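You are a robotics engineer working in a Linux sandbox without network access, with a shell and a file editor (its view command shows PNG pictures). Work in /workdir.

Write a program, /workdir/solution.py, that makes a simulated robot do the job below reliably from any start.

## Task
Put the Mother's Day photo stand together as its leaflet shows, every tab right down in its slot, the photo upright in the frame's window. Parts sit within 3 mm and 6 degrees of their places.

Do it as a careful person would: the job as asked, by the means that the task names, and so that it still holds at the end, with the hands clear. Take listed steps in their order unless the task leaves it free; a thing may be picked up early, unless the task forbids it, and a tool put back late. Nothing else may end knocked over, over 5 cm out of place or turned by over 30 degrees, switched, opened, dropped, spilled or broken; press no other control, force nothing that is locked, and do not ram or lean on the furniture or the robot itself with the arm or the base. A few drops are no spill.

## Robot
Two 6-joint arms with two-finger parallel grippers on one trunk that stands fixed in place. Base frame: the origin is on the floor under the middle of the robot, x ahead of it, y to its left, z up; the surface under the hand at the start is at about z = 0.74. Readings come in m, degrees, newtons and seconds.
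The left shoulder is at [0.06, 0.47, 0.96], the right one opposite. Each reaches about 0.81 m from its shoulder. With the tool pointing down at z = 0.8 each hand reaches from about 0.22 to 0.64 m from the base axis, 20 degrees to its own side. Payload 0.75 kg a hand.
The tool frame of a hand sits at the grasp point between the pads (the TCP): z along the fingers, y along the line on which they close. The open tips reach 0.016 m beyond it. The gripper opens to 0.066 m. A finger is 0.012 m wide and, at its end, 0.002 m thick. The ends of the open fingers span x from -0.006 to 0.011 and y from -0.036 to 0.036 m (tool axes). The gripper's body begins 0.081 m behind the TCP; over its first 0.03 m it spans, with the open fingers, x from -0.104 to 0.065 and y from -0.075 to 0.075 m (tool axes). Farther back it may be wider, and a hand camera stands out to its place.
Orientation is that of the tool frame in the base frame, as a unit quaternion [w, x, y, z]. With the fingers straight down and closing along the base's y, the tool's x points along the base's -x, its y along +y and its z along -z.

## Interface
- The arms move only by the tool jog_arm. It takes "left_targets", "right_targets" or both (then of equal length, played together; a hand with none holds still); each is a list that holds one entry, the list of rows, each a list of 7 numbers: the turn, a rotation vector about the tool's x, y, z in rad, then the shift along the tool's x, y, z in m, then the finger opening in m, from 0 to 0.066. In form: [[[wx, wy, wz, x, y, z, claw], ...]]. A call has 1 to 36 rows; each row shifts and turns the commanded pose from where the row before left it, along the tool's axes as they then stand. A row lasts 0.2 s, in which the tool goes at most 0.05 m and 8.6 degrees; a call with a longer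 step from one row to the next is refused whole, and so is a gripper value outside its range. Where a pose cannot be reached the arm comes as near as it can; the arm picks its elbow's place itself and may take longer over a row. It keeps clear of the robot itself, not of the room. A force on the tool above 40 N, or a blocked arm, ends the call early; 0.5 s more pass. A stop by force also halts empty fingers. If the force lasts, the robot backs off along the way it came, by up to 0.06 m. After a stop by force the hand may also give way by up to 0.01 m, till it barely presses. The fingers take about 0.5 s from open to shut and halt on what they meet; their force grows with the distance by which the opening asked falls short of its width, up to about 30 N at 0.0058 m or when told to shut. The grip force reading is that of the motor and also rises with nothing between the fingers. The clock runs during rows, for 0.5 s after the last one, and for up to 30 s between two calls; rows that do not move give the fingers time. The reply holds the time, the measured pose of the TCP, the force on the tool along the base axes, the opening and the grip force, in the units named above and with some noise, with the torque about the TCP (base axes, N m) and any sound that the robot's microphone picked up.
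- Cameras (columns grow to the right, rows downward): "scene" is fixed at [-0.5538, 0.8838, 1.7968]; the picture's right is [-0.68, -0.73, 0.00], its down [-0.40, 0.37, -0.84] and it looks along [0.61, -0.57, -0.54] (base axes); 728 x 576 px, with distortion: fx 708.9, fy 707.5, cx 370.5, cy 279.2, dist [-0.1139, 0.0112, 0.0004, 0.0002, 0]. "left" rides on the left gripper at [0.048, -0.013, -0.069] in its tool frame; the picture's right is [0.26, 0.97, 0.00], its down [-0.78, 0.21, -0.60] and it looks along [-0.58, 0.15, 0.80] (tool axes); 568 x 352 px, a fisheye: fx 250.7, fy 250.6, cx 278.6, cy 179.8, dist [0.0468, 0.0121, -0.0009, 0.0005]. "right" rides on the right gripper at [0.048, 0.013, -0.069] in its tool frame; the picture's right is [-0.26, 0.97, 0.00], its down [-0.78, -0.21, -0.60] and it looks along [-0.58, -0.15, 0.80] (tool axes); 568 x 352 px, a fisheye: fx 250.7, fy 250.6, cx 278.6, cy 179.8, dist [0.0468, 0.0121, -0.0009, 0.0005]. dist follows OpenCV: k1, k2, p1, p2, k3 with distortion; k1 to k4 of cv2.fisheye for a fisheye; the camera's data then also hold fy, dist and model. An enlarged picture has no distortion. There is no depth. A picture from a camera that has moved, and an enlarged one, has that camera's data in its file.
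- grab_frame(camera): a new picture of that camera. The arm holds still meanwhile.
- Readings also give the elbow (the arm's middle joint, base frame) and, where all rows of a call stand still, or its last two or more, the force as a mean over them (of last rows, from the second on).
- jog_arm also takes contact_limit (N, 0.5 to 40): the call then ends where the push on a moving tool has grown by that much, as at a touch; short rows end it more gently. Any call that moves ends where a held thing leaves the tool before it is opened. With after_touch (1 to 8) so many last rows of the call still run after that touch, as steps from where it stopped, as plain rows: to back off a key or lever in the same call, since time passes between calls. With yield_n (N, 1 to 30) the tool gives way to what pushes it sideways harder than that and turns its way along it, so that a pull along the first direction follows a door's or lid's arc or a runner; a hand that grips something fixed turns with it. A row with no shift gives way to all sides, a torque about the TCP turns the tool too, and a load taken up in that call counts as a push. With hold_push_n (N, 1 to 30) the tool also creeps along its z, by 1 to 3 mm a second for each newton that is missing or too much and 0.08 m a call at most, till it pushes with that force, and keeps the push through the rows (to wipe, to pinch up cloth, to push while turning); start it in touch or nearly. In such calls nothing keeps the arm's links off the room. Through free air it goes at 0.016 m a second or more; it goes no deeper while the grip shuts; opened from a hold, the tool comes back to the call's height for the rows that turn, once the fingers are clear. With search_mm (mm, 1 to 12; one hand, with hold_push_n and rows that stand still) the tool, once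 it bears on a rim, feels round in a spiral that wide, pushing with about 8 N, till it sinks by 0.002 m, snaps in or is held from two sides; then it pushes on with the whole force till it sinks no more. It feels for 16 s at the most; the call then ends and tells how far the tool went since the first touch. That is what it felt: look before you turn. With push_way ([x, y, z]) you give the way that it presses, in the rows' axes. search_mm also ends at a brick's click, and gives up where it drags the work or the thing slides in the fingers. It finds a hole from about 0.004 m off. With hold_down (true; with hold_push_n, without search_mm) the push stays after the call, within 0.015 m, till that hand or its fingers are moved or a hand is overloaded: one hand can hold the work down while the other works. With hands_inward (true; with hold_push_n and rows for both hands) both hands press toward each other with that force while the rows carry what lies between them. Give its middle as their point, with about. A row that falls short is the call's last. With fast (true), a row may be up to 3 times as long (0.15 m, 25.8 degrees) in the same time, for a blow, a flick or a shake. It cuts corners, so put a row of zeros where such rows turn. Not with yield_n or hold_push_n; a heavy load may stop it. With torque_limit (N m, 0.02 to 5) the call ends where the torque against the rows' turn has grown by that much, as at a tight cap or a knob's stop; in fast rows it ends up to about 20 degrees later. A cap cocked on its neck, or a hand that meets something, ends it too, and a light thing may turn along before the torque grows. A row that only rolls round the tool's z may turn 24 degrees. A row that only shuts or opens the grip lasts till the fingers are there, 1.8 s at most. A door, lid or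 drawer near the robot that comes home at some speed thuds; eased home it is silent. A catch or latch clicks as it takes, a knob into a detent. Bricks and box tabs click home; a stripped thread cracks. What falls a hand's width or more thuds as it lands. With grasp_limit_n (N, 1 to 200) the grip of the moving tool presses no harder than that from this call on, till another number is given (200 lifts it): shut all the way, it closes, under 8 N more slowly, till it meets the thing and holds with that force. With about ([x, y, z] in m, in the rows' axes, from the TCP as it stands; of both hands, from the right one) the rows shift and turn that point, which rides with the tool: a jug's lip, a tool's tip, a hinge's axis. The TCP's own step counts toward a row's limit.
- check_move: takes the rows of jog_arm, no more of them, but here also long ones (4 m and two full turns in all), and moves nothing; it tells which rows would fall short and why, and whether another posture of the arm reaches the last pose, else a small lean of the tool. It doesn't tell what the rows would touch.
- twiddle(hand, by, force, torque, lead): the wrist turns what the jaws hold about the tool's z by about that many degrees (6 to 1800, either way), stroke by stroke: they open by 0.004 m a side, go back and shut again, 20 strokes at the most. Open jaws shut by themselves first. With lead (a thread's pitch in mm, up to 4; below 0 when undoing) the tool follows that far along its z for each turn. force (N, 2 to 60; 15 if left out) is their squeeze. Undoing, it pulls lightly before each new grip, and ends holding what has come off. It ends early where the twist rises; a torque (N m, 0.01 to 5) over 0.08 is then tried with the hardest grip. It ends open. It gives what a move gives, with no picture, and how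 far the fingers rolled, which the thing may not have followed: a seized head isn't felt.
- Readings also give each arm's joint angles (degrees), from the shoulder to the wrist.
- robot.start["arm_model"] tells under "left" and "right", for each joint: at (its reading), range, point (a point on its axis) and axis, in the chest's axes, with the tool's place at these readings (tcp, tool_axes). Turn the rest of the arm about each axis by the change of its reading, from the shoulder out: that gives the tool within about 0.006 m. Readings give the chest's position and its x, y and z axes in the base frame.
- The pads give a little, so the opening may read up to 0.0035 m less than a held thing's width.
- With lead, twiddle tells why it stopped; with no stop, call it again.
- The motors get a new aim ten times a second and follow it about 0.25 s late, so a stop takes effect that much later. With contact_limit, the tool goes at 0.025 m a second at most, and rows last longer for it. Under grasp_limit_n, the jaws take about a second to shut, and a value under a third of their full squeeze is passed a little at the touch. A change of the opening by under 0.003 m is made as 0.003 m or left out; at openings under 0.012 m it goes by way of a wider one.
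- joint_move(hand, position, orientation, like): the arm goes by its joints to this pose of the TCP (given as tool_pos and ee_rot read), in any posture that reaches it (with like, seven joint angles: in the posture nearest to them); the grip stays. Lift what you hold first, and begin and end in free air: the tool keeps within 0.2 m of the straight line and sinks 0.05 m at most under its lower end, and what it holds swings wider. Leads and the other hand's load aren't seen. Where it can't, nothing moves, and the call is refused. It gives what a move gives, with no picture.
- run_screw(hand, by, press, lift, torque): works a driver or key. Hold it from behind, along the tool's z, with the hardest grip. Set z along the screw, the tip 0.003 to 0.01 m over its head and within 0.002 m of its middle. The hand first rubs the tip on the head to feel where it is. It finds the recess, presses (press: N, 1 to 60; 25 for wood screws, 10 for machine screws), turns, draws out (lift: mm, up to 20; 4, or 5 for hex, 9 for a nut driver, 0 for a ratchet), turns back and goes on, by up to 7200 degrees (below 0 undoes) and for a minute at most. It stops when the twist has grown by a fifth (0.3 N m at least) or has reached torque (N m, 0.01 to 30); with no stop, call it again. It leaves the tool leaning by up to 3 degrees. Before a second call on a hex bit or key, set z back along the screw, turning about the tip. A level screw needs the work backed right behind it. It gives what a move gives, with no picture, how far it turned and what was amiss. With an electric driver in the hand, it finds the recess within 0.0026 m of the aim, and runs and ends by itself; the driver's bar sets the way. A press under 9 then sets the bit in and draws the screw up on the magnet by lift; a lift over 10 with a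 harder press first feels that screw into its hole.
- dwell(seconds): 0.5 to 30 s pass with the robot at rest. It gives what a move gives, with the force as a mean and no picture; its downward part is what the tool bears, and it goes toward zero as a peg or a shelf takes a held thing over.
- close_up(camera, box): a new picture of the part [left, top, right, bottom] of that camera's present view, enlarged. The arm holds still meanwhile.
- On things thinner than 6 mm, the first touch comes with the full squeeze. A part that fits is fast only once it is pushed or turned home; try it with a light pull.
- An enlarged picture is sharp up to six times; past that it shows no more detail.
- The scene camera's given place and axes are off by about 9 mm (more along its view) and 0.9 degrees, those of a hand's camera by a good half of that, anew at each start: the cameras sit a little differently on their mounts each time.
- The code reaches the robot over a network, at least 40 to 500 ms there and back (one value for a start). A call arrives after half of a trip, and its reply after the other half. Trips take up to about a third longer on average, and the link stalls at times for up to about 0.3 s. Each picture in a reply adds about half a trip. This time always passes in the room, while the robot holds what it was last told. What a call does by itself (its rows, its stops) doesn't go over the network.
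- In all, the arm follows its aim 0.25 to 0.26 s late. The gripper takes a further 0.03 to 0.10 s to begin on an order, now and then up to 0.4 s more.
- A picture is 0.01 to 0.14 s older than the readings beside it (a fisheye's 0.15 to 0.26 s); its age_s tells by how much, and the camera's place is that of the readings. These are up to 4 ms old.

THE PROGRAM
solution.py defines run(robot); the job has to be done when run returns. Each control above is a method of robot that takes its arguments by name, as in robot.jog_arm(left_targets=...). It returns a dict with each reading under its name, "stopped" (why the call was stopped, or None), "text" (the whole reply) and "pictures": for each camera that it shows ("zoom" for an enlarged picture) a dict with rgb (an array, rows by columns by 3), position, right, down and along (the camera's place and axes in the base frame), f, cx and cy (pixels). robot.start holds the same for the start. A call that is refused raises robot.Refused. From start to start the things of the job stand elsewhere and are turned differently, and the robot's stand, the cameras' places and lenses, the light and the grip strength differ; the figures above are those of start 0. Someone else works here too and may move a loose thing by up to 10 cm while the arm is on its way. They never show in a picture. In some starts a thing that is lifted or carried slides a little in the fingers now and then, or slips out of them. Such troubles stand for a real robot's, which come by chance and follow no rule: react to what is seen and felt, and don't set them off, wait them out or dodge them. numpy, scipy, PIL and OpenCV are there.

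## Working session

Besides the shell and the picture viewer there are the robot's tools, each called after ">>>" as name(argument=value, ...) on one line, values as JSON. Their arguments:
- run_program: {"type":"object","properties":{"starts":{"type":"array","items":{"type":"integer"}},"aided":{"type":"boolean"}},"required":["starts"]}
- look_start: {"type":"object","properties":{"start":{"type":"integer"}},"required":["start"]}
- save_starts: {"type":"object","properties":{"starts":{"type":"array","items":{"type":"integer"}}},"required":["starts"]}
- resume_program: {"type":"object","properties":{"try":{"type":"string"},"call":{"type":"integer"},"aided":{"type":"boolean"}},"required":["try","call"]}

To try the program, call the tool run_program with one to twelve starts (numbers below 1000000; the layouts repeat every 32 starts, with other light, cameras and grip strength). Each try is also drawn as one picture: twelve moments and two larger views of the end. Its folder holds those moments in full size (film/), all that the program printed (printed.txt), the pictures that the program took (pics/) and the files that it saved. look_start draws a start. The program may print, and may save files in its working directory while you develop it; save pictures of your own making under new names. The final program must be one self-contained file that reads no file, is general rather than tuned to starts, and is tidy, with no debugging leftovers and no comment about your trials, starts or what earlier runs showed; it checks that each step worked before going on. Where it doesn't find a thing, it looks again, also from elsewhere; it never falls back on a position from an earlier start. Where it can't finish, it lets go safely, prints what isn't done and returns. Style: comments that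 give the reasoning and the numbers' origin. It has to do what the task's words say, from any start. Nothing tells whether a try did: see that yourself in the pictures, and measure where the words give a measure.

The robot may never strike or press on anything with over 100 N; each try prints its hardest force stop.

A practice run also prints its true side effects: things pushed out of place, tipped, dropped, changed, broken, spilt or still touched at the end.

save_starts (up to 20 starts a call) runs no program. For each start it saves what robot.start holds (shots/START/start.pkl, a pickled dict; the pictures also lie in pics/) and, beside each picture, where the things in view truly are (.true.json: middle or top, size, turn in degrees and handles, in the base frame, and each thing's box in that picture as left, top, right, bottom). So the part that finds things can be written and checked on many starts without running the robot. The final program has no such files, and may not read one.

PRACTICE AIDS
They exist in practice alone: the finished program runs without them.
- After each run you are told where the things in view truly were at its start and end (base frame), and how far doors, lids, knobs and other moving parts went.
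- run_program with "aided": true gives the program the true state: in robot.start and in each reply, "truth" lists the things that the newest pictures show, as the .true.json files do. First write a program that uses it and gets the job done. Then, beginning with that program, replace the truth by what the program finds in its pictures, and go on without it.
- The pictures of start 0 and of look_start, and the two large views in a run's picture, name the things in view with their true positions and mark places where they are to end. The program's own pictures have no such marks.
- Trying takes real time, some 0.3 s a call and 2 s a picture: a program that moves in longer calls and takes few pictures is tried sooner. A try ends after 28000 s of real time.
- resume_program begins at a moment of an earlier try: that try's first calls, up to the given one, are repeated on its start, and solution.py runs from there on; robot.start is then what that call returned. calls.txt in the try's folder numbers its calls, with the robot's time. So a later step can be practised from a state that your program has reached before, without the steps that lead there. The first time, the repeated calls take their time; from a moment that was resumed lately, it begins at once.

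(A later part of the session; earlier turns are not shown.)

```bash
cd /workdir && cat src/p4_arm.py src/p5_plan.py
```

```text
# ---------------------------------------------------------------- arms
# Link lengths in m, fitted to the joint and tool readings. All joints at zero stretch the arm upward.

UPPER_ARM, FOREARM, WRIST = np.array([0.05955, 0, 0.3]), 0.3, 0.19974
JOINT_AXES = np.array([Z, Y, Y, Z, Y, Z])
JOINT_PLACES = np.array([0 * Z, 0 * Z, UPPER_ARM, FOREARM * Z, 0 * Z, 0 * Z])
# Some degrees inside the joints' ranges, and off the straight elbow and wrist, where the posture could flip.
LOWEST, HIGHEST = np.array([[-110, -70, 28, -170, 10, -171], [110, 68, 146, 170, 121, 171]]) * DEG
GRAIN = np.repeat([0.01 * DEG, 0.1 * MM], 3)  # the robot rounds each row to this


def rings(*sections):
    return Solid([(x, y, z) for z, xs, ys in sections for x in xs for y in ys], 'unknown')


# The robot's own parts in mm, from the task's figures and from each hand's pictures of the other.
FINGER_END = Shape(rings((16, (-2.5, 7.5), (0, 2)), (-29, (-15.5, 20.5), (2.5, 20))), pitch=1.5, margin=0.5)
FINGER_ROOT = Shape(rings((-29, (-15.5, 20.5), (2.5, 20)), (-44, (-27, 32), (3, 26)), (-81, (-27, 32), (0, 26))),
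                    pitch=4, margin=3)
PALM = Shape(block((-33, 38), (-75, 75), (-115, -81), 'unknown'), block((-40, 40), (-48, 48), (-215, -115), 'unknown'),
             rings((-135, (-104, -30), (-23, 23)), (-81, (-104, -30), (-23, 23)), (-165, (-50, -30), (-23, 23))),
             block((35, 65), (-30, 30), (-108, -79), 'unknown'), pitch=6, margin=5)
FORE_LINK = Shape(lathe([(38, -20), (42, 320)], 'unknown', 6), pitch=14, margin=8)
UPPER_LINK = Shape(rings((160, (-30, 58), (-40, 40)), (320, (-25, 80), (-40, 40))), pitch=20, margin=8)  # outer half
DECK = Shape(block((-250, 177), (-610, 610), (700, 835), 'unknown'),
             *[lathe([(75, 835), (75, 990)], 'unknown', 8, 60, y) for y in (-470, 470)], pitch=500, margin=15)


def joint_frames(joints):
    links = [pose(rot(axis * angle), place) for axis, place, angle in zip(JOINT_AXES, JOINT_PLACES, joints)]
    return list(itertools.accumulate(links, np.matmul))


def forward(joints):
    """The tool's pose as seen from the shoulder."""
    return joint_frames(joints)[-1] @ shift(Z * WRIST)


def jacobian(joints, frame):
    """The step, in the frame, that a turn of each joint makes."""
    return np.array([adjoint(inv(frame) @ link)[:, :3] @ axis
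                     for link, axis in zip(joint_frames(joints), JOINT_AXES)]).T


def inverse(tools):
    """The joints for any number of tool poses; not a number where the wrist is out of reach."""
    wrist = tools[..., :3, 3] - tools[..., :3, 2] * WRIST
    upper, bend, far = norm(UPPER_ARM), np.arctan2(UPPER_ARM[0], UPPER_ARM[2]), norm(wrist)
    far = np.where((far < upper + FOREARM) & (far > 0.1), far, np.nan)
    waist = np.arctan2(wrist[..., 1], wrist[..., 0])
    shoulder = (np.arctan2(norm(wrist[..., :2]), wrist[..., 2]) - bend
                - np.arccos((upper ** 2 + far ** 2 - FOREARM ** 2) / (2 * upper * far)))
    elbow = np.arccos((far ** 2 - upper ** 2 - FOREARM ** 2) / (2 * upper * FOREARM)) + bend
    outward, pitch = unit(wrist * (1, 1, 0)), (shoulder + elbow)[..., None]
    forearm = np.stack([outward * np.cos(pitch) - Z * np.sin(pitch), np.cross(Z, outward),
                        outward * np.sin(pitch) + Z * np.cos(pitch)], -2)
    rest = forearm @ tools[..., :3, :3]
    return np.stack([waist, shoulder, elbow, np.arctan2(rest[..., 1, 2], rest[..., 0, 2]),
                     np.arccos(rest[..., 2, 2].clip(-1, 1)), np.arctan2(rest[..., 2, 1], -rest[..., 2, 0])], -1)


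def leeway(joints):
    """How far the joints are from their nearest limit; below zero where they can't be taken. The wrist has to stay
    0.18 m off the waist's axis, too, or the arm folds up against the trunk."""
    shoulder, elbow = joints[..., 1], joints[..., 2]
    out = UPPER_ARM[0] * np.cos(shoulder) + UPPER_ARM[2] * np.sin(shoulder) + FOREARM * np.sin(shoulder + elbow)
    room = np.minimum(joints - LOWEST, HIGHEST - joints).min(-1)
    return np.nan_to_num(np.minimum(room, (out - 0.18) / FOREARM), nan=-1)


def camera_pose(picture):
    axes = np.c_[picture['right'], picture['down'], picture['along']]
    return pose(Rotation.from_matrix(axes).as_matrix(), picture['position'])


class Calibration:
    """Where an arm truly is, given its joint readings.

    Each joint reads some degrees off, and the shoulder and the camera sit some mm from their places. These 18
    errors are fitted to all the poses in which the hand's camera has found itself over the board."""

    DOUBT = np.r_[np.array([2, 1.5, 1.5, 3, 3, 3]) * DEG, [0.5 * DEG] * 3, [5 * MM] * 3,
                  [0.4 * DEG] * 3, np.array([25, 25, 4]) * MM]
    SCATTER = spread(0.08, 0.4)  # what the 18 errors leave unexplained

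    def __init__(self, shoulder, lens):
        self.given = shoulder, lens
        self.sights = []
        self.cover = np.diag(self.DOUBT ** 2)
        self.take(np.zeros(18))

    def take(self, errors):
        self.errors, self.offsets = errors, errors[:6]
        self.lens, self.shoulder = self.given[1] @ motion(errors[6:12]), self.given[0] @ motion(errors[12:])

    def tool(self, joints):
        return self.shoulder @ forward(joints + self.offsets)

    def camera(self, joints):
        return self.tool(joints) @ self.lens

    def joints(self, tools):
        return inverse(inv(self.shoulder) @ tools) - self.offsets

    def slopes(self, joints):
        camera = forward(joints + self.offsets) @ self.lens
        return np.c_[jacobian(joints + self.offsets, camera), np.eye(6), adjoint(inv(camera))]

    def doubt(self, joints):
        """The covariance of the camera's pose."""
        slopes = self.slopes(joints)
        return slopes @ self.cover @ slopes.T + self.SCATTER

    def learn(self, joints, camera, info):
        self.sights.append((joints, camera, np.linalg.solve(np.eye(6) + info @ self.SCATTER, info)))
        for wary in (False, True, True):
            stiffness, pull = np.diag(self.DOUBT ** -2), -self.errors / self.DOUBT ** 2
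            for joints, camera, weight in self.sights:
                miss, slopes = step_of(inv(self.camera(joints)) @ camera), self.slopes(joints)
                weighted = slopes.T @ weight / (1 + wary * miss @ weight @ miss / 15)
                stiffness, pull = stiffness + weighted @ slopes, pull + weighted @ miss
            self.cover = np.linalg.inv(stiffness)
            self.take(self.errors + self.cover @ pull)


class Drive:
    """Leads an arm's joints to wanted readings.

    Friction leaves each joint short of its command, the shoulder by some 3 degrees when it lifts. So each
    command is set ahead by the lag expected for the way the joint is going. A Kalman filter learns these lags
    from every free move, along with the commanded pose itself, which the robot doesn't tell."""

    def __init__(self, robot, side):
        self.robot, self.side = robot, side
        self.place = np.array([0.06, 0.47 if side == 'left' else -0.47, 0.96])
        self.read(robot.start)
        self.command, self.opening, self.ways = forward(self.joints), 0.066, np.zeros(6)
        # Each joint's friction, the sag of shoulder and elbow, and what the present posture adds to both.
        self.lags = np.r_[0.28, 1.35, 0.55, 0.15, 0.22, 0.2, 1.7, 0.45, np.zeros(12)] * DEG
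        self.cover = np.diag(np.r_[[0.6 * DEG] * 3, [5 * MM] * 3, self.lags / 5 + 0.03 * DEG] ** 2)
        self.forget_posture()

    def forget_posture(self):
        self.lags[8:] = self.cover[14:] = self.cover[:, 14:] = 0
        self.cover[14:, 14:] = np.diag(np.tile([0.08, 0.2, 0.2, 0.1, 0.1, 0.15], 2) * DEG) ** 2

    def read(self, reply):
        """The joints read to 0.1 degree only, a mm at the tool; the tool's own reading makes them finer."""
        self.reply, self.width, self.squeeze = reply, reply[self.side + '_width'], reply[self.side + '_grip_force']
        self.force = np.array(reply[self.side + '_ft_force'])
        signs = (-1, 1, 1, -1, 1, -1) if self.side == 'left' else 1
        joints = np.delete(reply[self.side + '_joint angles'], 2) * signs * DEG
        tool = forward(joints)[:3, 3]
        miss = reply[self.side + '_tool_pos'] - self.place - tool
        self.joints = joints + np.linalg.pinv(jacobian(joints, shift(tool))[3:]) @ miss

    @staticmethod
    def lag_terms(joints, ways):
        """How much of each of the lags shows in each joint. Those of shoulder and elbow grow with their load."""
        elbow = np.sin(joints[1] + joints[2])
        shoulder = max(0.6 * np.sin(joints[1] + 0.2) + 0.45 * elbow, 0.1)
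        loads = np.diag([1, shoulder, elbow, 1, 1, 1])
        return np.c_[-loads * ways, loads[:, 1:3], -np.diag(ways), np.eye(6)]

    def follow(self, path, scatter):
        """Takes the joints through these readings, a row for each. `scatter` is by how many degrees the lags vary
        after such a move; it is None if the move may end in a touch, and so teaches nothing."""
        aims, last = [], self.joints
        for joints in path:
            self.ways = (self.ways + (joints - last) / (0.04 * DEG)).clip(-1, 1)  # a hair's breadth turns nothing
            aims.append(joints - self.lag_terms(joints, self.ways) @ self.lags)
            last = joints
        self.send([forward(aim) for aim in aims + aims[-1:]])
        if scatter:
            self.learn(aims[-1], scatter * DEG)

    def send(self, commands, **options):
        rows = []
        for command in commands:
            start, step = self.command, step_of(inv(self.command) @ command)
            count = int(max(norm(step[:3]) / (8 * DEG), norm(step[3:]) / 0.047)) + 1  # a row's limits
            for i in range(count):
                row = (step_of(inv(self.command) @ start @ motion(step * (i + 1) / count)) / GRAIN).round() * GRAIN
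                self.command = self.command @ motion(row)
                rows.append([*row.tolist(), self.opening])
        for first in range(0, len(rows), 36):
            self.read(self.robot.jog_arm(**{self.side + '_targets': [rows[first:first + 36]]}, **options))
            if self.reply['stopped'] or 'out of reach' in self.reply['text']:
                # The robot then takes the pose that it has got to as the commanded one.
                self.command = forward(self.joints)
                self.cover[:6, :6] += spread(1.5, 10)
                raise Trouble(f"the {self.side} arm stopped: {self.reply['stopped'] or 'out of reach'}")

    def learn(self, aim, scatter):
        to_joints = np.linalg.inv(jacobian(aim, np.eye(4)))
        terms = self.lag_terms(self.joints, self.ways)
        slopes = np.c_[to_joints, terms]
        noise = to_joints @ spread(0, 0.7) @ to_joints.T + np.eye(6) * scatter ** 2  # it never lands twice alike
        self.cover[:6, :6] += spread(0.005, 0.05)
        gain = self.cover @ slopes.T @ np.linalg.inv(slopes @ self.cover @ slopes.T + noise)
        change = gain @ (self.joints - aim - terms @ self.lags).clip(-2 * DEG, 2 * DEG)
        self.cover -= gain @ slopes @ self.cover
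        self.command, self.lags = motion(change[:6]) @ self.command, self.lags + change[6:]

    def relax(self):
        """Takes off any push: each joint's command goes to the middle of its friction."""
        self.ways = np.zeros(6)
        self.follow([self.joints], None)

    def set_fingers(self, opening, rows=4, **options):
        self.opening = float(min(opening, 0.066))
        self.send([self.command] * rows, **options)


class Arm:
    """One arm: its drive, its calibration, its shape, and the part that it holds."""

    def __init__(self, robot, side, board):
        self.robot, self.side, self.drive = robot, side, Drive(robot, side)
        tool = shift(self.drive.place) @ forward(self.drive.joints)
        self.true = Calibration(inv(board) @ shift(self.drive.place),
                                inv(tool) @ camera_pose(robot.start['pictures'][side]))
        self.held, self.hold = None, None  # the part, and its pose in the tool's frame

    @property
    def joints(self):
        return self.drive.joints

    @property
    def tool(self):
        return self.true.tool(self.joints)

    def bodies(self, joints=None, opening=None):
        joints = self.joints if joints is None else joints
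        frames = [self.true.shoulder @ frame for frame in joint_frames(joints + self.true.offsets)]
        return hand_bodies(frames[5] @ shift(Z * WRIST), self.drive.width if opening is None else opening) + [
            Body('forearm', FORE_LINK, frames[2]), Body('upper arm', UPPER_LINK, frames[1])]

    def loaded(self, joints):
        """The same with the part in the fingers."""
        load = [Body('load', self.held.shape, self.true.tool(joints) @ self.hold)] if self.held else []
        return self.bodies(joints) + load

    def reach(self, tools):
        joints = self.true.joints(tools)
        if np.any(leeway(joints) < -4 * DEG):
            raise Trouble(f'the {self.side} arm does not reach there')
        return joints

    def line(self, *tools, step=0.006):
        """The joints, row by row, along straight lines through these poses of the tool."""
        stages, last = [], self.tool
        for tool in tools:
            move = step_of(inv(last) @ tool)
            count = int(max(norm(move[3:]), norm(move[:3]) * 0.15) / step) + 1
            stages += [last @ motion(move * (i + 1) / count) for i in range(count)]
            stages += stages[-1:] * 2 * (tool is not tools[-1])  # the arm is late; don't cut the corner
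            last = tool
        return self.reach(np.array(stages))

    def glide(self, *tools, step=0.006, touching=False):
        self.drive.follow(self.line(*tools, step=step), None if touching else 0.08)

    def caution(self, joints):
        """How far to keep off things: the arm trails its path, and its calibration may be off."""
        return min(0.012 + 2 * np.sqrt(np.trace(self.true.doubt(joints)[3:, 3:])), 0.05)

    def travel(self, stops):
        """Runs the joints from each of these postures to the next, easing off and in."""
        path = []
        for start, end in zip(stops, stops[1:]):
            count = int(sweep(start, end) / 0.03) + 3
            path += [start + (end - start) * (1 - np.cos(np.pi * (i + 1) / count)) / 2 for i in range(count)]
        self.drive.forget_posture()
        self.drive.follow(path, 0.35)


def hand_bodies(tool, opening):
    fingers = [tool @ pose(np.diag([side, side, 1]), (FINGERTIP[0] * (1 - side), side * opening / 2, 0))
               for side in (1, -1)]
    return [Body('finger', shape, at) for shape in (FINGER_END, FINGER_ROOT) for at in fingers] + [
        Body('palm', PALM, tool)]


def sweep(start, end):
    """Roughly the longest way that any point of the arm goes between two postures."""
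    return norm((end - start) * (0.7, 0.7, 0.5, 0.25, 0.3, 0.2))


def route(arm, goal, obstacles):
    """Postures between which the joints can run straight. If the direct way is blocked, the arm is raised and
    drawn in at either end, by more and more, and at last by steps at random."""
    ends, caution = (arm.joints, goal), arm.caution(goal)
    gaps = [clearance(arm.loaded(end), obstacles, caution) - 2 * MM for end in ends]

    def clear(start, end):
        count = int(sweep(start, end) / 0.012) + 2
        for joints in np.random.default_rng(0).permutation(np.linspace(start, end, count)):
            # Less room will do close to an end that has less.
            need = min(caution, *[gap + sweep(joints, end) / 8 for gap, end in zip(gaps, ends)])
            if clearance(arm.loaded(joints), obstacles, need) < need:
                return False
        return True

    random = np.random.default_rng(0)
    lifts = [(0, -up, fold, 0, 0, 0) for up, fold in ((8, 0), (12, 12), (18, 0), (25, 20), (35, 5), (45, 45), (60, 35))]
    steps = np.r_[lifts, random.normal((0, -8, 6, 0, 0, 0), (12, 10, 14, 25, 20, 25), (150, 6))
                  * random.uniform(0.2, 1.5, (150, 1))] * DEG
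    ways = [[ends[0]]], [[goal]]
    if clear(*ends):
        return list(ends)
    for (index, step), side in itertools.product(enumerate(steps), ways):
        way = side[random.integers(len(side)) if index >= len(lifts) else 0]
        joints = (way[-1] + step).clip(LOWEST, HIGHEST)
        if leeway(joints) >= 0 and clear(way[-1], joints):
            side.append(way + [joints])
            if clear(ways[0][-1][-1], ways[1][-1][-1]):
                return ways[0][-1] + ways[1][-1][::-1]
    return None


# ---------------------------------------------------------------- planning

class Station:
    """One end of a pick and put: the part's turn there, the fingers' opening, and the shift that takes the open
    hand clear of everything."""

    def __init__(self, turn, opening, away):
        self.turn, self.opening, self.away = turn, opening, away


class Leg:
    """One pick and put."""

    def __init__(self, arm, grip, socket, start, end):
        self.arm, self.grip, self.socket, self.start, self.end = arm, grip, socket, start, end


class Plan:
    """The cheapest way to bring a part home: directly, or by way of one or two stops at which it is gripped anew,
    since no one grip or arm serves for every pair of places.

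    `costs` holds a cost for each place, turn of the part, grip and arm. At first it tells only of reach. The
    slower check for room is made just for the entries of the cheapest way, till that way holds good."""

    def __init__(self, part, stops, arms, obstacles, later=None):
        """With the obstacles of a `later` time, the part goes to a stop now, and home then."""
        kind = part.kind
        self.kind, self.arms, self.sockets = kind, arms, [None, part.home, *stops]
        self.obstacles = [obstacles, later or obstacles] + [obstacles + (later or [])] * len(stops)
        self.places = np.array([part.pose] + [socket.pose(kind.carry) for socket in self.sockets[1:]])
        self.tools = (self.places[:, None] @ kind.turns)[:, :, None] @ np.array([grip.tool for grip in kind.grips])
        self.costs = np.stack([self.reach_costs(arm) for arm in arms], -1)
        self.stations = {}
        # A further stop costs about as much as an awkward grip, and one in a slot twice that.
        self.tolls = np.array([0, 0] + [3 if stop.depth else 1.5 for stop in stops])
        self.direct = not later
        self.best = self.costs.min(1).reshape(len(self.places), -1)
        self.links = np.array([(self.best + row).min(1) for row in self.best])
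        while True:
            self.cost, entries = self.cheapest()
            unchecked = [entry for entry in entries if entry not in self.stations]
            if not unchecked:
                break
            self.check(min(unchecked))
        self.legs = [Leg(arms[put[3]], kind.grips[put[2]], self.sockets[put[0]], self.stations[pick], self.stations[put])
                     for pick, put in zip(entries[::2], entries[1::2])]

    def reach_costs(self, arm):
        joints = arm.true.joints(np.array([self.tools, shift(Z * self.kind.rise) @ self.tools]))
        room = leeway(joints).min(0)
        outline = np.vstack([apply(body.pose, body.shape.corners) for body in hand_bodies(np.eye(4), 0.02)])
        lowest = (self.tools[..., 2, :3] @ outline.T).min(-1) + self.tools[..., 2, 3]
        cost = (np.exp(-room.clip(0) / (5 * DEG)) + np.exp((30 * DEG - joints[0, ..., 2]) / (18 * DEG))
                + 10 * self.tools[..., 2, 1] ** 2 + np.array([grip.cost for grip in self.kind.grips]) / 2)
        return np.where((room > 0) & (lowest > TABLE_TOP * MM), cost, np.inf)

    def cheapest(self):
        first, last = self.links[0] + self.tolls, self.links[1] + self.tolls
        first[:2] = last[:2] = np.inf
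        single, double = first + self.links[1], first[:, None] + self.links + last
        cost, stops = min((self.links[0, 1] if self.direct else np.inf, ()), (single.min(), (single.argmin(),)),
                          (double.min(), divmod(double.argmin(), len(first))))
        entries = []
        for ends in zip((0, *stops), (*stops, 1)) if np.isfinite(cost) else ():
            grip, arm = divmod(self.best[list(ends)].sum(0).argmin(), len(self.arms))
            entries += [(place, self.costs[place, :, grip, arm].argmin(), grip, arm) for place in ends]
        return cost, entries

    def check(self, entry):
        """Adds the cost of scant room, and chooses the opening that leaves the fingers most on both sides."""
        place, turn, grip, arm = entry
        tool, width, obstacles = self.tools[entry[:3]], self.kind.grips[grip].width, self.obstacles[place]
        part = [Body('part', self.kind.shape, self.places[place] @ self.kind.turns[turn])]
        room, opening = -1, width
        if clearance(hand_bodies(tool, width + 3 * MM), part + obstacles, 0) >= 0:
            room, opening = max((clearance(hand_bodies(tool, opening), obstacles, (opening - width) / 2), opening)
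                                for opening in np.minimum(width + np.array([4, 6, 9, 13]) * MM, 0.066))

        def gap(by, most, bodies):
            joints = self.arms[arm].true.joints(shift(by) @ tool)
            return clearance(self.arms[arm].bodies(joints, opening), bodies, most) if leeway(joints) > 0 else -1

        for rise in np.arange(0, self.kind.rise, 0.012):
            room = gap(Z * rise, room, obstacles) if room > 0 else room
        # The open hand leaves half upward and half backward, in the plane between its fingers.
        for away in np.outer(np.arange(0.012, 0.16, 0.012), unit(Z - tool[:3, 1] * tool[2, 1] - tool[:3, 2])):
            free = gap(away, 0.012, part + obstacles) if room > 0 else room
            room = min(room, free)
            if room <= 0 or (free >= 0.012 and norm(away) > 0.04):
                break
        self.stations[entry] = Station(self.kind.turns[turn], opening, away)
        self.costs[entry] += 2.5 * np.exp(-room / (1.5 * MM)) if room > 0 else np.inf
        self.best[place] = self.costs[place].min(0).ravel()
        self.links[place] = self.links[:, place] = (self.best + self.best[place]).min(1)


def viewpoints(arm, target, distances, heights, random, count=120):
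    """Places from which the arm's camera can look at a point, each with the postures that do it. `heights` is
    the range of degrees above the level. The point is kept 24 degrees over the picture's middle, clear of the
    fingers."""
    height, round_about = random.uniform(*heights, count) * DEG, random.uniform(0, 2 * np.pi, count)
    rolls = random.uniform(0, 1, (count, 1)) + np.arange(0, 360, 20) * DEG
    angles = np.stack(np.broadcast_arrays(round_about[:, None], np.pi / 2 + height[:, None], rolls), -1)
    turns = Rotation.from_euler('ZYZ', angles.reshape(-1, 3)).as_matrix().reshape(count, -1, 3, 3)
    places = target - turns[:, 0, :, 2] * random.uniform(*distances, (count, 1))
    cameras = np.zeros(turns.shape[:2] + (4, 4)) + np.eye(4)
    cameras[..., :3, :3], cameras[..., :3, 3] = turns @ rot(-24 * DEG * X), places[:, None]
    joints = arm.true.joints(cameras @ inv(arm.true.lens))
    usable = leeway(joints) > 4 * DEG
    return [(place, postures[good]) for place, postures, good in zip(places, joints, usable) if good.any()]


def in_sight(place, points, bodies):
    """Which of the points show from a place."""
    return cast(bodies, place, unit(points - place))[0] > norm(points - place) - 2 * MM


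def stops_for(part, parts, obstacles):
    """Where a part can be left for a moment: in an empty slot that fits, or in the open on the mat."""
    spare = {STRUT: [('dress', 90), ('dress', -90)], LETTER_O: [('right', 0)], LETTER_M: [('right', 0)]}
    spare = [slot(parts[0], *place) for place in spare.get(part.kind, [])]
    stops = [stop for stop in spare if all(norm(other.pose[:2, 3] - stop.pose()[:2, 3]) > 0.01 for other in parts)]
    standing = [body for body in obstacles if body.high[2] > (MAT_TOP + 1) * MM]
    points = np.array(list(itertools.product(range(-160, -95, 15), range(-300, 301, 15), [MAT_TOP + 5]))) * MM
    room = np.min([body.shape.distance(apply(inv(body.pose), points)) for body in standing], 0)
    for _ in range(3):
        index = (room.clip(0, 0.065) - np.abs(points[:, 1]) / 10).argmax()
        if room[index] > norm(part.shape.high - part.shape.low) / 2 + 5 * MM:
            for rest, yaw in itertools.product(part.kind.rests, range(0, 360, 360 if part.kind is HAT else 30)):
                lying = pose(rot(Z * yaw * DEG)) @ rest
                middle = apply(lying, part.kind.middle)
                stops.append(Socket(MAT, shift([*(points[index] - middle)[:2], MAT_TOP * MM]) @ lying))
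        room[norm(points - points[index]) < 0.07] = -1
    return stops
```

```bash
cd /workdir && cat src/p6_bench.py
```

```text
# ---------------------------------------------------------------- looking

PARKED = np.array([0, -25, 115, 0, 70, 0]) * DEG  # drawn in and high up, beside the mat

UNSEEN = [Body('loose parts', ROOM[0].shape, shift(Z * 0.09))]  # a rose on end is that high

# Places (x, y) that each hand looks at in turn. The first ones have many edges round them.
SURVEY = {'left': [(0, 60), (-40, 200), (-60, 0), (70, 130), (-140, 120), (70, 20), (-130, 300), (-20, -60)],
          'right': [(0, -100), (-50, -230), (-60, -20), (70, -130), (-140, -150), (40, -360), (-130, -370), (-20, 50)]}


class Bench:
    """What is known of the table, the parts and the arms, and the ways of looking at them."""

    def __init__(self, robot):
        self.robot, self.parts, self.random = robot, kit(), np.random.default_rng(0)
        self.base = self.parts[0]
        self.place_robot(np.eye(4))

    def place_robot(self, board):
        self.arms = [Arm(self.robot, side, board) for side in ('left', 'right')]
        self.room = ROOM + [Body('deck', DECK, inv(board))]

    def other(self, arm):
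        return self.arms[arm is self.arms[0]]

    def things(self, *without):
        """All that stands still."""
        held = [arm.held for arm in self.arms]
        return BOARD + self.room + [part for part in self.parts if part.known and part not in (*held, *without)]

    def obstacles(self, arm, *without):
        other = self.other(arm)
        return self.things(*without) + other.loaded(other.joints)

    def go(self, arm, postures, more=()):
        """Takes the first of the postures that has room and a free way to it. `more` is space to keep out of, or to
        get out of."""
        obstacles = self.obstacles(arm)
        roomy = (joints for joints in postures
                 if clearance(arm.loaded(joints), obstacles + list(more), 0.1) > arm.caution(joints))
        obstacles += [body for body in more if clearance(arm.loaded(arm.joints), [body]) > 0.01]
        for joints in itertools.islice(roomy, 8):
            stops = route(arm, joints, obstacles)
            if stops:
                return arm.travel(stops)
        raise Trouble(f'the {arm.side} arm has no free way')

    def go_to(self, arm, tool):
        stops = route(arm, arm.reach(tool), self.obstacles(arm))
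        if not stops:
            raise Trouble(f'the {arm.side} arm has no free way')
        arm.travel(stops)

    def park(self, arm):
        if sweep(arm.joints, PARKED) > 0.05:
            self.go(arm, [PARKED])

    def find_room(self):
        """Finds the board and the leaflet, to a few cm, with the scene camera."""
        data = self.robot.start['pictures']['scene']
        for _ in range(3):
            view = View([Picture(data)], camera_pose(data), self.arms[0].bodies() + self.arms[1].bodies() + self.room[-1:])
            seen = find_board(view, self.parts)
            if seen:
                board = view.pose @ inv(seen.pose)  # any tilt in this is the camera's
                self.place_robot(pose(rot(rotvec(board) * Z), apply(board, Z * MAT_TOP * MM) * (1, 1, 0)))
                self.room += find_leaflet([seen], self.things())
                return
            data = self.robot.grab_frame(camera='scene')['pictures']['scene']
        raise Trouble('the board was not found')

    def look(self, arm, points=None):
        """A view from a hand's camera, with a close-up of the points if there are any. The camera finds its own
        pose from the board's edges, and the arm's calibration learns from that."""
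        wide = Picture(self.robot.grab_frame(camera=arm.side)['pictures'][arm.side])
        view = View([wide], arm.true.camera(arm.joints), self.robot_parts(arm))
        view.balance(self.things())
        doubt = 2 * arm.true.doubt(arm.joints)
        if len(arm.true.sights) < 4:  # the base slides when parts are put in, so it is a landmark only at first
            view = lock_on(view, self.things(), doubt)
            for doubt in spread(2, 10), spread(0.7, 4):
                fit = self.find_camera(view, BOARD + [self.base], doubt)
        else:
            fit = self.find_camera(view, BOARD, doubt)
        if fit:
            arm.true.learn(arm.joints, view.pose, fit.info)
        view.robot_parts = self.robot_parts(arm)
        if points is not None:
            view.pictures += self.close_up(arm, view, points).pictures
        return view

    def close_up(self, arm, view, points):
        """A new, enlarged view of the points, from where the arm has taken a wide one."""
        wide, pictures = view.pictures[0], []
        box = wide.box_round(apply(inv(view.pose), points))
        if box:
            pictures = [Picture(self.robot.close_up(camera=arm.side, box=box)['pictures']['zoom'])]
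            pictures[0].tint = wide.tint
        return View(pictures, view.pose, self.robot_parts(arm))

    def robot_parts(self, arm):
        """What the arm's camera may see of the robot."""
        return arm.bodies()[:4] + self.other(arm).bodies()

    def scenery(self):
        return self.things() + [arm.held for arm in self.arms if arm.held]

    def find_camera(self, view, landmarks, doubt):
        """Corrects the view's pose. Right fits find some 90 % of the edges, wrong ones under 50 %."""
        fit = Fit([view], landmarks, self.scenery(), view.pose, doubt)
        if fit.share < 0.6:
            return None
        view.pose = inv(fit.moved) @ view.pose
        return fit

    def survey(self):
        """Looks the table over with both hands, in the postures about which their calibration knows least."""
        views = [self.look(arm) for arm in self.arms]
        for arm in self.arms:
            self.park(self.other(arm))
            for x, y in SURVEY[arm.side]:
                places = viewpoints(arm, spot(x, y, MAT_TOP)[:3, 3], (0.2, 0.36), (45, 90), self.random, 60)
                postures = [self.random.choice(postures) for _, postures in places]
                self.go(arm, sorted(postures, key=lambda joints: -np.linalg.det(arm.true.doubt(joints))), UNSEEN)
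                views.append(self.look(arm))
        return views

    def find(self, parts, views):
        """Seeks the parts all over the table in these views. The likeliest sighting is given out first, so that
        no part is taken for another."""
        bodies = self.things()
        evidence = [Evidence(view, view.pictures[0], bodies) for view in views]
        places = lattice(range(-250, 300, 8), range(-620, 600, 8), 0, [0])
        above = Z * 8  # so high that the rays are as good as plumb
        rays = unit(places[:, :3, 3] + Z * MAT_TOP * MM - above)
        places[:, :3, 3] = above + rays * cast(BOARD + ROOM[:1] + [self.base], above, rays)[0][:, None]
        found = [(*sighting, kind) for kind in dict.fromkeys(part.kind for part in parts)
                 for sighting in sightings(kind, evidence, bodies, places)]
        for merit, at, kind in sorted(found, key=lambda sighting: -sighting[0]):
            missing = [part for part in parts if part.kind is kind and not part.known]
            if missing and merit > 0.1 and all(norm(part.middle - apply(at, kind.middle)) > 0.014
                                                for part in self.parts if part.known):
                missing[0].put(at)
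                missing[0].known = True

    def move(self, part, by):
        """Notes that a part has moved, and with it all that sits in it."""
        part.put(by @ part.pose)
        for guest in self.parts:
            if guest.socket and guest.socket.host is part:
                self.move(guest, by)

    def measure(self, part, views, doubt, frame=None):
        """Fits the part's pose to the views, from a guess with this doubt in this frame (else the board's axes at
        the part's origin). Tells whether the part was seen there."""
        frame = shift(part.pose[:3, 3]) if frame is None else frame
        if len(part.kind.turns) > 2:  # a round part's spin doesn't show
            axis = part.pose[:3, 2] @ frame[:3, :3]
            across = np.eye(3) - 0.99 * np.outer(axis, axis)
            doubt[:3, :3] = across @ doubt[:3, :3] @ across
        fit = Fit(views, [part], self.scenery(), frame, doubt, spacing=5)
        if fit.share > 0.55:
            self.move(part, fit.moved)
        return fit.share > 0.55

    def watch(self, arm, sets, more, unlike=(), heights=(8, 60)):
        """Brings the arm's camera to where it sees most of each of these sets of points. One picture tells distance
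        to a few mm only, so a further one should look across the lines of sight of the views that it is `unlike`."""
        target, bodies, rated = np.vstack(sets).mean(0), self.scenery() + self.other(arm).bodies(), []
        for place, postures in viewpoints(arm, target, (0.13, 0.36), heights, self.random, 200):
            merit = 3 * np.mean([np.sqrt(in_sight(place, points, bodies).mean()) for points in sets])
            merit -= 2 * norm(place - target)
            merit += 3 * min([0.75] + [norm(np.cross(unit(view.pose[:3, 3] - target), unit(place - target)))
                                       for view in unlike])
            rated += [(merit - 0.4 * sweep(joints, arm.joints), joints) for joints in postures]
        self.go(arm, [joints for _, joints in sorted(rated, key=lambda pair: -pair[0])], more)

    def look_round(self, points, count=3):
        """Views of some points from several sides, by the nearer hand."""
        arm, views = min(self.arms, key=lambda arm: norm(arm.true.shoulder[:3, 3] - points.mean(0))), []
        self.park(self.other(arm))
        for _ in range(count):
            self.watch(arm, [points[::len(points) // 40 + 1]], UNSEEN, views, (15, 85))
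            views.append(self.look(arm, np.r_[points, points.mean(0) + np.r_[np.eye(3), -np.eye(3)] * 0.045]))
        return views

    def fills_window(self, photo):
        """Down in its pocket the photo shows no edge. Its grass then fills the foot of the window, and has far less
        blue in it than the frame's back or the photo's white border."""
        points = apply(photo.pose, np.array([(-1.3, y, 14) for y in range(-4, 22, 2)]) * MM)
        view, = self.look_round(points, 1)
        picture = view.pictures[-1]
        tones = tone(picture.sample(picture.project(apply(inv(view.pose), points))[None]))[0] - picture.tint
        note('window', np.median(tones, 0))  #D
        return np.median(tones[:, 2]) < -0.2

    def locate(self, part):
        """Makes sure of where a part is: it looks where the part should be, then round there, then everywhere."""
        if part.kind is PHOTO and norm(part.pose[:3, 3] - part.home.seat[:3, 3]) < 0.01 and self.fills_window(part):
            part.put(part.home.seat)
        elif part.known:
            views = self.look_round(apply(part.pose, part.shape.dots))
            self.measure(self.base, views, level_spread(1.5, 3))
            part.settle()
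            if not (part.socket and self.measure(part, views, spread(2, 1.5))):
                # Roses creep, so loose neighbours are sought anew as well.
                loose = [part] + [other for other in self.parts[1:] if other is not part and other.known
                                  and not other.socket and norm(other.middle - part.middle) < 0.09]
                for each in loose:
                    each.known, each.socket = False, None
                self.find(loose, views)
                for other in loose[1:]:
                    other.known = True
        if not part.known:
            self.find([part], self.survey())
            raise Trouble(f"the {part.name} is {'elsewhere' if part.known else 'nowhere to be seen'}")
        part.settle()
```

```bash
cd /workdir && cat src/p7_job.py src/z_dev.py src/x3.py src/x4.py build.py
```

```text
# ---------------------------------------------------------------- the job

class Carry:
    """Does one leg of a plan."""

    def __init__(self, bench, part, leg):
        self.bench, self.part, self.kind, self.leg = bench, part, part.kind, leg
        self.arm, self.watcher = leg.arm, bench.other(leg.arm)
        self.source = part.socket or Socket(MAT, part.pose)
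        self.head_for(leg.socket, leg.end)

    def head_for(self, socket, station):
        self.socket, self.station, self.turn = socket, station, station.turn @ inv(self.leg.start.turn)
        self.depth, self.watching = min(self.kind.carry, socket.depth), False

    def do(self):
        self.approach()
        try:
            self.grasp()
            self.arm.glide(shift(Z * self.kind.rise) @ self.arm.tool, step=0.004)
            self.put()
        except Trouble as trouble:
            note('BACK OUT', trouble)  #D
            self.back_out()
            raise

    def approach(self):
        bench, part, arm, start = self.bench, self.part, self.arm, self.leg.start
        bench.park(self.watcher)
        arm.drive.set_fingers(start.opening)
        bench.go_to(arm, shift(start.away) @ part.pose @ start.turn @ self.leg.grip.tool)
        seen = bench.measure(part, [bench.look(arm)], spread(1.5, 0.3) if part.socket else level_spread(3, 2))
        # From here the fingers hide much of it, so the doubt is acted on only once.
        part.doubted, part.socket = not (seen or part.doubted), None
        if part.doubted:
            raise Trouble(f'the {part.name} is not where it was')

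    def grasp(self):
        part, arm, start, grip = self.part, self.arm, self.leg.start, self.leg.grip
        for share in (0.7, 0.4, 0):  # each stage teaches the drive its lags for the next
            arm.glide(shift(start.away * share) @ part.pose @ start.turn @ grip.tool)
        note('pick', step_of(inv(part.pose @ start.turn @ grip.tool) @ arm.tool) / UNITS)  #D
        arm.drive.set_fingers(grip.shut)
        note('shut', arm.drive.width / MM, grip.width / MM, arm.drive.squeeze)  #D
        if not self.holding():
            raise Trouble(f'the {part.name} is not between the fingers')
        # The pads centre and square the part; only its turn and shift along them stay.
        tip = start.turn @ grip.tool @ shift(FINGERTIP)
        off = step_of(inv(arm.tool @ shift(FINGERTIP)) @ part.pose @ tip) * (0, 1, 0, 1, 0, 1)
        arm.held, arm.hold = part, shift(FINGERTIP) @ motion(off) @ inv(tip)

    def holding(self):
        """Empty fingers either meet, or get to the opening asked and then press on nothing."""
        drive, width = self.arm.drive, self.leg.grip.width
        return max(width - 6 * MM, 0.5 * MM) < drive.width < width + 2.5 * MM and drive.squeeze > 1.2

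    def aim(self, sunk, aside=0.0, lean=0.0):
        """The tool's pose that has the part so deep in the socket."""
        return shift(-X * aside) @ self.socket.pose(sunk) @ pose(rot(X * lean)) @ self.turn @ inv(self.arm.hold)

    def miss(self):
        """The part's turn and shift from where it is about to go in."""
        if self.arm.held:
            self.part.put(self.arm.tool @ self.arm.hold)
        return step_of(inv(self.socket.pose()) @ self.part.pose @ inv(self.turn))

    def sunk(self):
        return -self.miss()[5]

    def views(self, count):
        """The watcher's views of the part's lower end and of the socket, each from another side."""
        bench, part, arm, mouth, views = self.bench, self.part, self.arm, self.socket.pose(), []
        self.miss()
        end = part.shape.dots[part.shape.dots[:, 2] < 0.012]
        end = end[::len(end) // 20 + 1]
        shown = np.r_[apply(part.pose, part.shape.corners.clip(None, (1, 1, 0.075))),
                      mouth[:3, 3] + np.r_[np.eye(3), -np.eye(3)] * 0.025]
        for _ in range(count):
            if views or not self.watching:
                last = self.aim(self.depth)
                ahead = [body for tool in (shift(self.station.away) @ last, last) for body in arm.bodies(arm.reach(tool))]
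                bench.watch(self.watcher, [apply(part.pose, end), apply(mouth, end * (1, 1, 0))], ahead, views)
                self.watching = True
            views.append(bench.look(self.watcher, shown))
        note('views', *[((view.pose - mouth)[:3, 3] / MM).round() for view in views])  #D
        return views

    def sight(self, count):
        """Measures the part against what it goes into, and tells whether both were seen."""
        bench, part, arm, host = self.bench, self.part, self.arm, self.socket.host
        views = self.views(count)
        close = [View(view.pictures[1:], view.pose, view.robot_parts) for view in views]
        seen = host is MAT or bench.measure(bench.base, views, level_spread(1.5, 3))
        if host not in (MAT, bench.base):
            seen = bench.measure(host, views, spread(1, 0.4))
        for view in close:  # makes each close-up true right at the socket
            bench.find_camera(view, BOARD if host is MAT else [host], spread(0.03, 0.3))
        if arm.held:
            sway = 0.5 if self.kind.firm else 1.5
            seen &= any(bench.measure(part, close, spread(np.array([sway, 3, sway]), np.array([2, 0.7, 2])) * wider,
                                      arm.tool @ shift(FINGERTIP)) for wider in (1, 8))
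            arm.hold = inv(arm.tool) @ part.pose
        else:
            seen &= bench.measure(part, close, spread(1.5, np.array([0.4, 0.4, 2])))
        note('seen', seen, self.miss() / UNITS)  #D
        return seen

    def sink(self, depth, stride=0.0035):
        """Lowers the part stride by stride, as long as it follows. The soft joints then press with no more than
        1 to 2 N for each mm of the stride."""
        while (sunk := self.sunk()) < depth:
            # Pushing it sideways would only drag the base.
            by = self.socket.pose()[:3, :3] @ [*self.miss()[3:5], -min(sunk + stride, depth + 0.004)]
            aim = shift(by) @ self.aim(0)
            self.arm.glide(aim, step=max(stride / 12, 0.0015), touching=True)
            note('  sink', self.miss() / UNITS, self.arm.drive.force)  #D
            if self.sunk() < sunk + MM and self.kind is PLANTER:
                # Its foot is a step narrower; rubbed round, it drops off that step.
                rounds = [shift([*way, 0]) @ aim for radius in (1, 2) for way in circle(radius * MM, 7)]
                self.arm.drive.follow(self.arm.reach(np.array(rounds + [aim])), None)
                note('  rub', self.miss() / UNITS, self.arm.drive.force)  #D
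            if self.sunk() < sunk + MM:
                return False
        return True

    def peck(self):
        """Tries the socket once. The hand lands some 0.6 mm off, anew each time, and a slot has 0.2 mm of play, so
        this takes a few goes."""
        # A wide tab goes in by one corner first, which then turns the rest into line.
        arm, lean = self.arm, 1.2 * DEG * (self.kind in (FRAME, PHOTO, CREST))
        arm.glide(self.aim(-0.004, lean=lean), step=0.002)
        near = self.miss()  #D
        arm.glide(self.aim(0.003, lean=lean), step=0.0015, touching=True)
        note('near', near[3:] / MM, 'peck', self.miss() / UNITS, arm.drive.force)  #D
        inside = self.sunk() > 0.5 * MM and self.sink(0.004)
        if inside and not self.kind.firm:  # it may have given way in the fingers instead
            inside = self.sight(1) and self.sunk() > 0.002 and norm(self.miss()[3:5]) < 0.003
        if not inside:
            arm.glide(shift(Z * (0.004 + max(self.sunk(), 0))) @ arm.tool, self.aim(-0.010), step=0.004)
        return inside

    def put(self):
        part, arm = self.part, self.arm
        self.bench.go_to(arm, self.aim(-0.025, 2 * self.kind.aside))
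        arm.glide(self.aim(-0.012, self.kind.aside / 2), step=0.004)
        if self.depth:
            self.insert()
        else:
            arm.glide(self.aim(-0.004), step=0.002)
            arm.glide(self.aim(0), step=0.002, touching=True)
        self.release()
        part.put(self.socket.seat @ self.turn)
        part.visited.append(self.socket)
        if self.depth and self.sight(1):
            part.settle()

    def insert(self):
        for attempt in range(20):
            if not self.holding():
                raise Trouble(f'the {self.part.name} has left the fingers')
            if (attempt % 2 == 0 or not self.kind.firm) and not any(self.sight(2) for _ in range(3)):
                raise Trouble(f'the {self.part.name} or its place is not to be seen')
            if self.peck():
                self.sink(self.depth - MM, 0.1)
                note('IN', self.part.name, attempt + 1)  #D
                return
        raise Trouble(f'the {self.part.name} does not go in')

    def release(self):
        arm = self.arm
        arm.drive.relax()
        arm.drive.set_fingers(self.station.opening)
        arm.held = None
        arm.glide(shift(self.station.away) @ arm.tool, step=0.004)

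    def back_out(self):
        """After trouble: puts the part back if it is still in the fingers, and gets the open hand clear."""
        arm = self.arm
        if arm.held and self.holding():
            if norm(self.miss()[3:5]) < 0.03 and self.sunk() > -0.02:
                arm.glide(shift(Z * (0.025 + self.sunk())) @ arm.tool, step=0.004)
            self.head_for(self.source, self.leg.start)
            self.put()
        else:
            self.miss()
            self.station = self.leg.start
            self.release()


class Job(Bench):

    def plan(self, part):
        obstacles = self.things(part)
        plan = Plan(part, stops_for(part, self.parts, obstacles), self.arms, obstacles)
        note('PLAN', part.name, plan.cost, [(leg.arm.side, leg.grip.width, leg.grip.tool[:3, 2]) for leg in plan.legs])  #D
        return plan

    def plan_ahead(self, part):
        """A plan that first sets a part aside, if the stand will be much in its way when its turn comes."""
        turn, twins = self.parts.index(part), kit()
        for index, (twin, real) in enumerate(zip(twins, self.parts)):
            twin.put(twin.home.seat if 0 < index < turn else real.pose)
            twin.known = index != turn and (real.known or index < turn)
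        now, later = self.things(part), BOARD + self.room + [twin for twin in twins if twin.known]
        stops = stops_for(part, twins, now + later)
        waiting = Plan(twins[turn], stops, self.arms, later).cost
        if waiting > 3:
            plan = Plan(twins[turn], stops, self.arms, now, later)
            note('AHEAD', part.name, waiting, plan.cost)  #D
            if plan.cost + 0.5 < waiting:
                return plan
        return None

    def set_aside(self, part):
        for _ in range(4):
            try:
                if self.plan_ahead(part):
                    self.locate(part)
                plan = self.plan_ahead(part)
                if plan:
                    Carry(self, part, plan.legs[0]).do()
                return
            except Trouble as trouble:
                note('TROUBLE', trouble)  #D
                continue

    def draw_base(self):
        """Slides the base 3 cm toward the right shoulder, by the rim of the planter's pocket."""
        base, arm = self.base, self.arms[1]
        others = [body for body in self.things(base) if body.high[2] > (MAT_TOP + 1) * MM]
        toward = unit((arm.true.shoulder[:3, 3] - base.middle) * (1, 1, 0)) * 0.03
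        by = max((shift(rot(Z * angle * DEG) @ toward) for angle in (0, -20, 20, 40)),
                 key=lambda by: clearance([Body('base', base.shape, by @ base.pose)], others))
        rim = Part('rim', BASE_RIM, Socket(MAT, by @ base.pose), Socket(MAT, base.pose))
        floor = Body('floor', base.shape, shift(-Z * POCKET * MM) @ base.pose)
        for leg in Plan(rim, [], [arm], others + [floor]).legs:
            carry = Carry(self, base, leg)
            base.socket, base.doubted = None, True
            carry.approach()
            try:
                carry.grasp()
                arm.glide(by @ arm.tool, step=0.003, touching=True)
                self.move(base, by)
            finally:
                carry.release()
                self.measure(base, self.look_round(apply(base.pose, base.shape.dots), 2), level_spread(5, 8))

    def mount(self, part):
        """Brings a part home, leg by leg, and tells what kept it from that, if anything did."""
        trouble = None
        for _ in range(12):
            try:
                if not part.socket:
                    self.locate(part)
                if part.socket is part.home:
                    return None
                legs = self.plan(part).legs
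                if not legs:
                    raise Trouble('no grip was found that brings it to its place')
                Carry(self, part, legs[0]).do()
            except Trouble as latest:
                trouble = latest
                note('TROUBLE', trouble)  #D
        return trouble or 'it does not sit right down'


def run(robot):
    job = Job(robot)
    job.find_room()
    job.find([part for part in job.parts if not part.known], job.survey())
    if not job.plan(job.parts[1]).legs:
        job.draw_base()
    for index, part in enumerate(job.parts[1:], 1):
        checkpoint(job)  #D
        for later in job.parts[index + 1:]:
            if later.known and not later.socket:
                job.set_aside(later)
        job.mount(part)

# ---- development wrapper
import pickle, time, os, traceback
np.set_printoptions(precision=2, suppress=True, linewidth=200)
UNITS = np.r_[[DEG] * 3, [MM] * 3]
NOTES, LOG, STATE = [], [], {'pic': 0}
def note(*a):
    NOTES.append(f'[{len(LOG)}] ' + ' '.join(f'{x:.2f}' if isinstance(x, float) else str(x) for x in a))
class Rec:
    def __init__(s, robot): s.r, s.start, s.Refused = robot, robot.start, robot.Refused; s.see(robot.start)
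    def see(s, r):
        for t in r.get('truth') or []:
            l = STATE.setdefault('truth', {}).setdefault(t['name'], [])
            if all(norm(np.subtract(t['centre'], u['centre'])) > .005 for u in l): l.append(t)
    def __getattr__(s, n):
        def f(**k):
            t0 = time.time(); r = getattr(s.r, n)(**k); o = dict(r); s.see(r); o['wall'] = time.time() - t0
            o['pictures'] = {c: {a: b for a, b in v.items() if a != 'rgb'} for c, v in (r.get('pictures') or {}).items()}
            LOG.append((n, k, o))
            for v in (r.get('pictures') or {}).values(): v['id'] = len(LOG)
            return r
        return f
_pi = Picture.__init__
def _pinit(s, data): _pi(s, data); s.id = data.get('id', 0)
Picture.__init__ = _pinit
FITS = []
def _named(bodies): return [(b.name, SHAPES.index(b.shape), b.pose.copy()) for b in bodies]
SHAPES = [b.shape for b in BOARD + ROOM + kit()] + [LEAFLET, DECK, FINGER_END, FINGER_ROOT, PALM, FORE_LINK, UPPER_LINK]
_fi = Fit.__init__
def _finit(s, views, targets, others, frame, prior, *a, **k):
    rec = dict(call=len(LOG), views=[([(p.id, p.tint) for p in v.pictures], v.pose.copy(), _named(v.robot_parts)) for v in views],
               targets=_named(targets), others=_named([b for b in others if b not in targets]), frame=frame.copy(), prior=prior, a=a, k=k)
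    _fi(s, views, targets, others, frame, prior, *a, **k)
    rec.update(share=s.share, count=s.count, step=s.step); FITS.append(rec)
    if targets[0] is BOARD[0]: note(f'   fit{len(FITS)-1} cam', s.share, s.count, s.step / UNITS)
    elif targets[0].name != 'leaflet': note(f'   fit{len(FITS)-1}', targets[0].name, s.share, s.count, s.step / UNITS)
Fit.__init__ = _finit
MOVES = []
_fo = Drive.follow
def _follow(s, path, learn):
    q0 = s.joints; _fo(s, path, learn); MOVES.append(dict(call=len(LOG), side=s.side, learn=learn, q0=q0, path=np.array(path), q=s.joints, ways=s.ways, lags=s.lags.copy()))
Drive.follow = _follow
def use_truth(job):
    T = STATE.get('truth')
    if not T: return
    O = np.array(T['pocket frame'][0]['centre']) * [1, 1, 0] - [.085, .265, 0]; by = {p.name: p for p in job.parts}
    for n, l in {'little sun hat': ['hat'], 'matchbox planter': ['planter'], 'short paper rose': ['left short rose', 'right short rose'], 'tall paper rose': ['tall rose']}.items():
        for m, t in zip(l, T.get(n, [])[-len(l):]):
            kind = by[m].kind; y = t['yaw'] * DEG
            R = rot(Z * (y - np.pi / 2)) @ rot(Y * t['tilt'] * DEG) if 'rose' in n else rot(Z * (y + np.pi / 2)) @ rot(Y * t['tilt'] * DEG * (t['tilt'] > 60)) if kind is PLANTER else np.eye(3)
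            by[m].put(pose(R, np.array(t['centre']) - O - R @ kind.middle)); by[m].known = True
def _shared(): return [STATE['robot']] + SHAPES + BOARD + ROOM + [p.kind for p in kit()]
def checkpoint(job):
    sh = _shared()
    class P(pickle.Pickler):
        def persistent_id(s, o):
            if isinstance(o, type) and globals().get(o.__name__) is o: return o.__name__
            return next((i for i, x in enumerate(sh) if x is o), None)
    with open(f'state{len(LOG) + STATE.get("base", 0)}.pkl', 'wb') as f: P(f).dump(job)
    note('checkpoint', time.process_time())
_run = run
def run(robot):
    pickle.dump(robot.start, open('start.pkl', 'wb')); STATE['robot'] = Rec(robot); t0 = time.time()
    try: _run(STATE['robot'])
    except Exception: note(traceback.format_exc()); print(traceback.format_exc()[-120:])
    finally:
        open('notes.txt', 'w').write('\n'.join(NOTES) + '\n'); pickle.dump((LOG, FITS, MOVES), open('log.pkl', 'wb'))
        print(len(LOG), 'calls', int(time.time() - t0), 's, cpu', int(time.process_time()))

def _run(robot):
    job = Job(robot); job.find_room(); loose = [p for p in job.parts if not p.known]
    job.find(loose, job.survey()); checkpoint(job)
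    if not job.plan(job.parts[1]).legs: job.draw_base(); job.plan(job.parts[1])
    for part in loose[1:]:
        note('DONE', part.name, job.mount(part)); checkpoint(job)
        if len(LOG) > 450: break

def _run(robot):
    seed = int(abs(robot.start['left_tool_pos'][0] * 1e4) + abs(robot.start['right_tool_pos'][1] * 1e4) + np.asarray(robot.start['pictures']['left']['rgb'], int).sum())
    job = Job(robot); job.find_room(); loose = [p for p in job.parts if not p.known]
    job.find(loose, job.survey()); checkpoint(job)
    MODES = ['S19.3', 'S18.9', 'S18.5']
    for n, part in enumerate(loose[:1:-1]):
        if not part.known: note('MISSING', part.name); continue
        mode = MODES[(seed + n) % len(MODES)]
        grips = part.kind.grips
        part.kind.grips = [g for g in grips if (g.width < .01) == (mode == 'D')]
        part.home = Socket(MAT, part.pose); legs = job.plan(part).legs; part.kind.grips = grips
        if not legs: continue
        c = Carry(job, part, legs[0]); d = c.arm.drive; start = legs[0].start; grip = legs[0].grip
        def fing(w, rows=4, **k):
            try: d.set_fingers(w * MM, rows, **k); s = ''
            except Trouble: s = '!'
            return f"{d.width*1000:.1f}/{d.squeeze}{s}"
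        try:
            part.doubted = True; c.approach()
            t0 = part.pose @ start.turn @ grip.tool; v = float(mode[1:])
            for share in (0.6, 0): c.arm.glide(shift(start.away * share) @ t0)
            for i in range(10):
                if d.width < (v + 6.2) * MM and not i: fing(28, 1)
                a = fing(v + 3.1, 1)
                note('CRUSH', mode, part.name, a.split('/')[0][1:] + '>' + fing(v, 3))
            try:
                c.arm.glide(shift(Z * .04) @ t0, step=.004); job.look(c.arm); n0 = len(LOG); f0 = d.squeeze
                c.arm.held, c.arm.hold = part, inv(t0) @ part.pose
                job.park(c.arm); d.read(robot.dwell(seconds=20)); job.look(c.arm); note('CRUSH', mode, part.name, f'p{n0}:{f0},p{len(LOG)}:{d.width*1000:.1f}/{d.squeeze}')
                job.go_to(c.arm, shift(Z * .04) @ t0); c.arm.held = None; c.arm.glide(shift(Z * .002) @ t0, step=.004)
            except Trouble: note('CRUSH', mode, part.name, 'LOST'); c.arm.held = None
            fing(start.opening / MM, 2)
            print(part.name[:4], mode, (part.middle[:2] / MM).round(), end='; ')
            c.arm.glide(shift(Z * .03) @ c.arm.tool)
        except Trouble as t: note('TROUBLE', t)
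import glob,sys,re
s=''.join(open(f).read() for f in sorted(glob.glob('/workdir/src/p[0-9]*.py')))
if 'final' in sys.argv: s=''.join(l for l in s.splitlines(True) if not l.rstrip().endswith('#D'))
else:
    s+=open('/workdir/src/z_dev.py').read()
    for f in sys.argv[1:]: s+=open(f).read()
compile(s,'solution.py','exec'); open('/workdir/solution.py','w').write(s); print(s.count('\n'),'lines')
```

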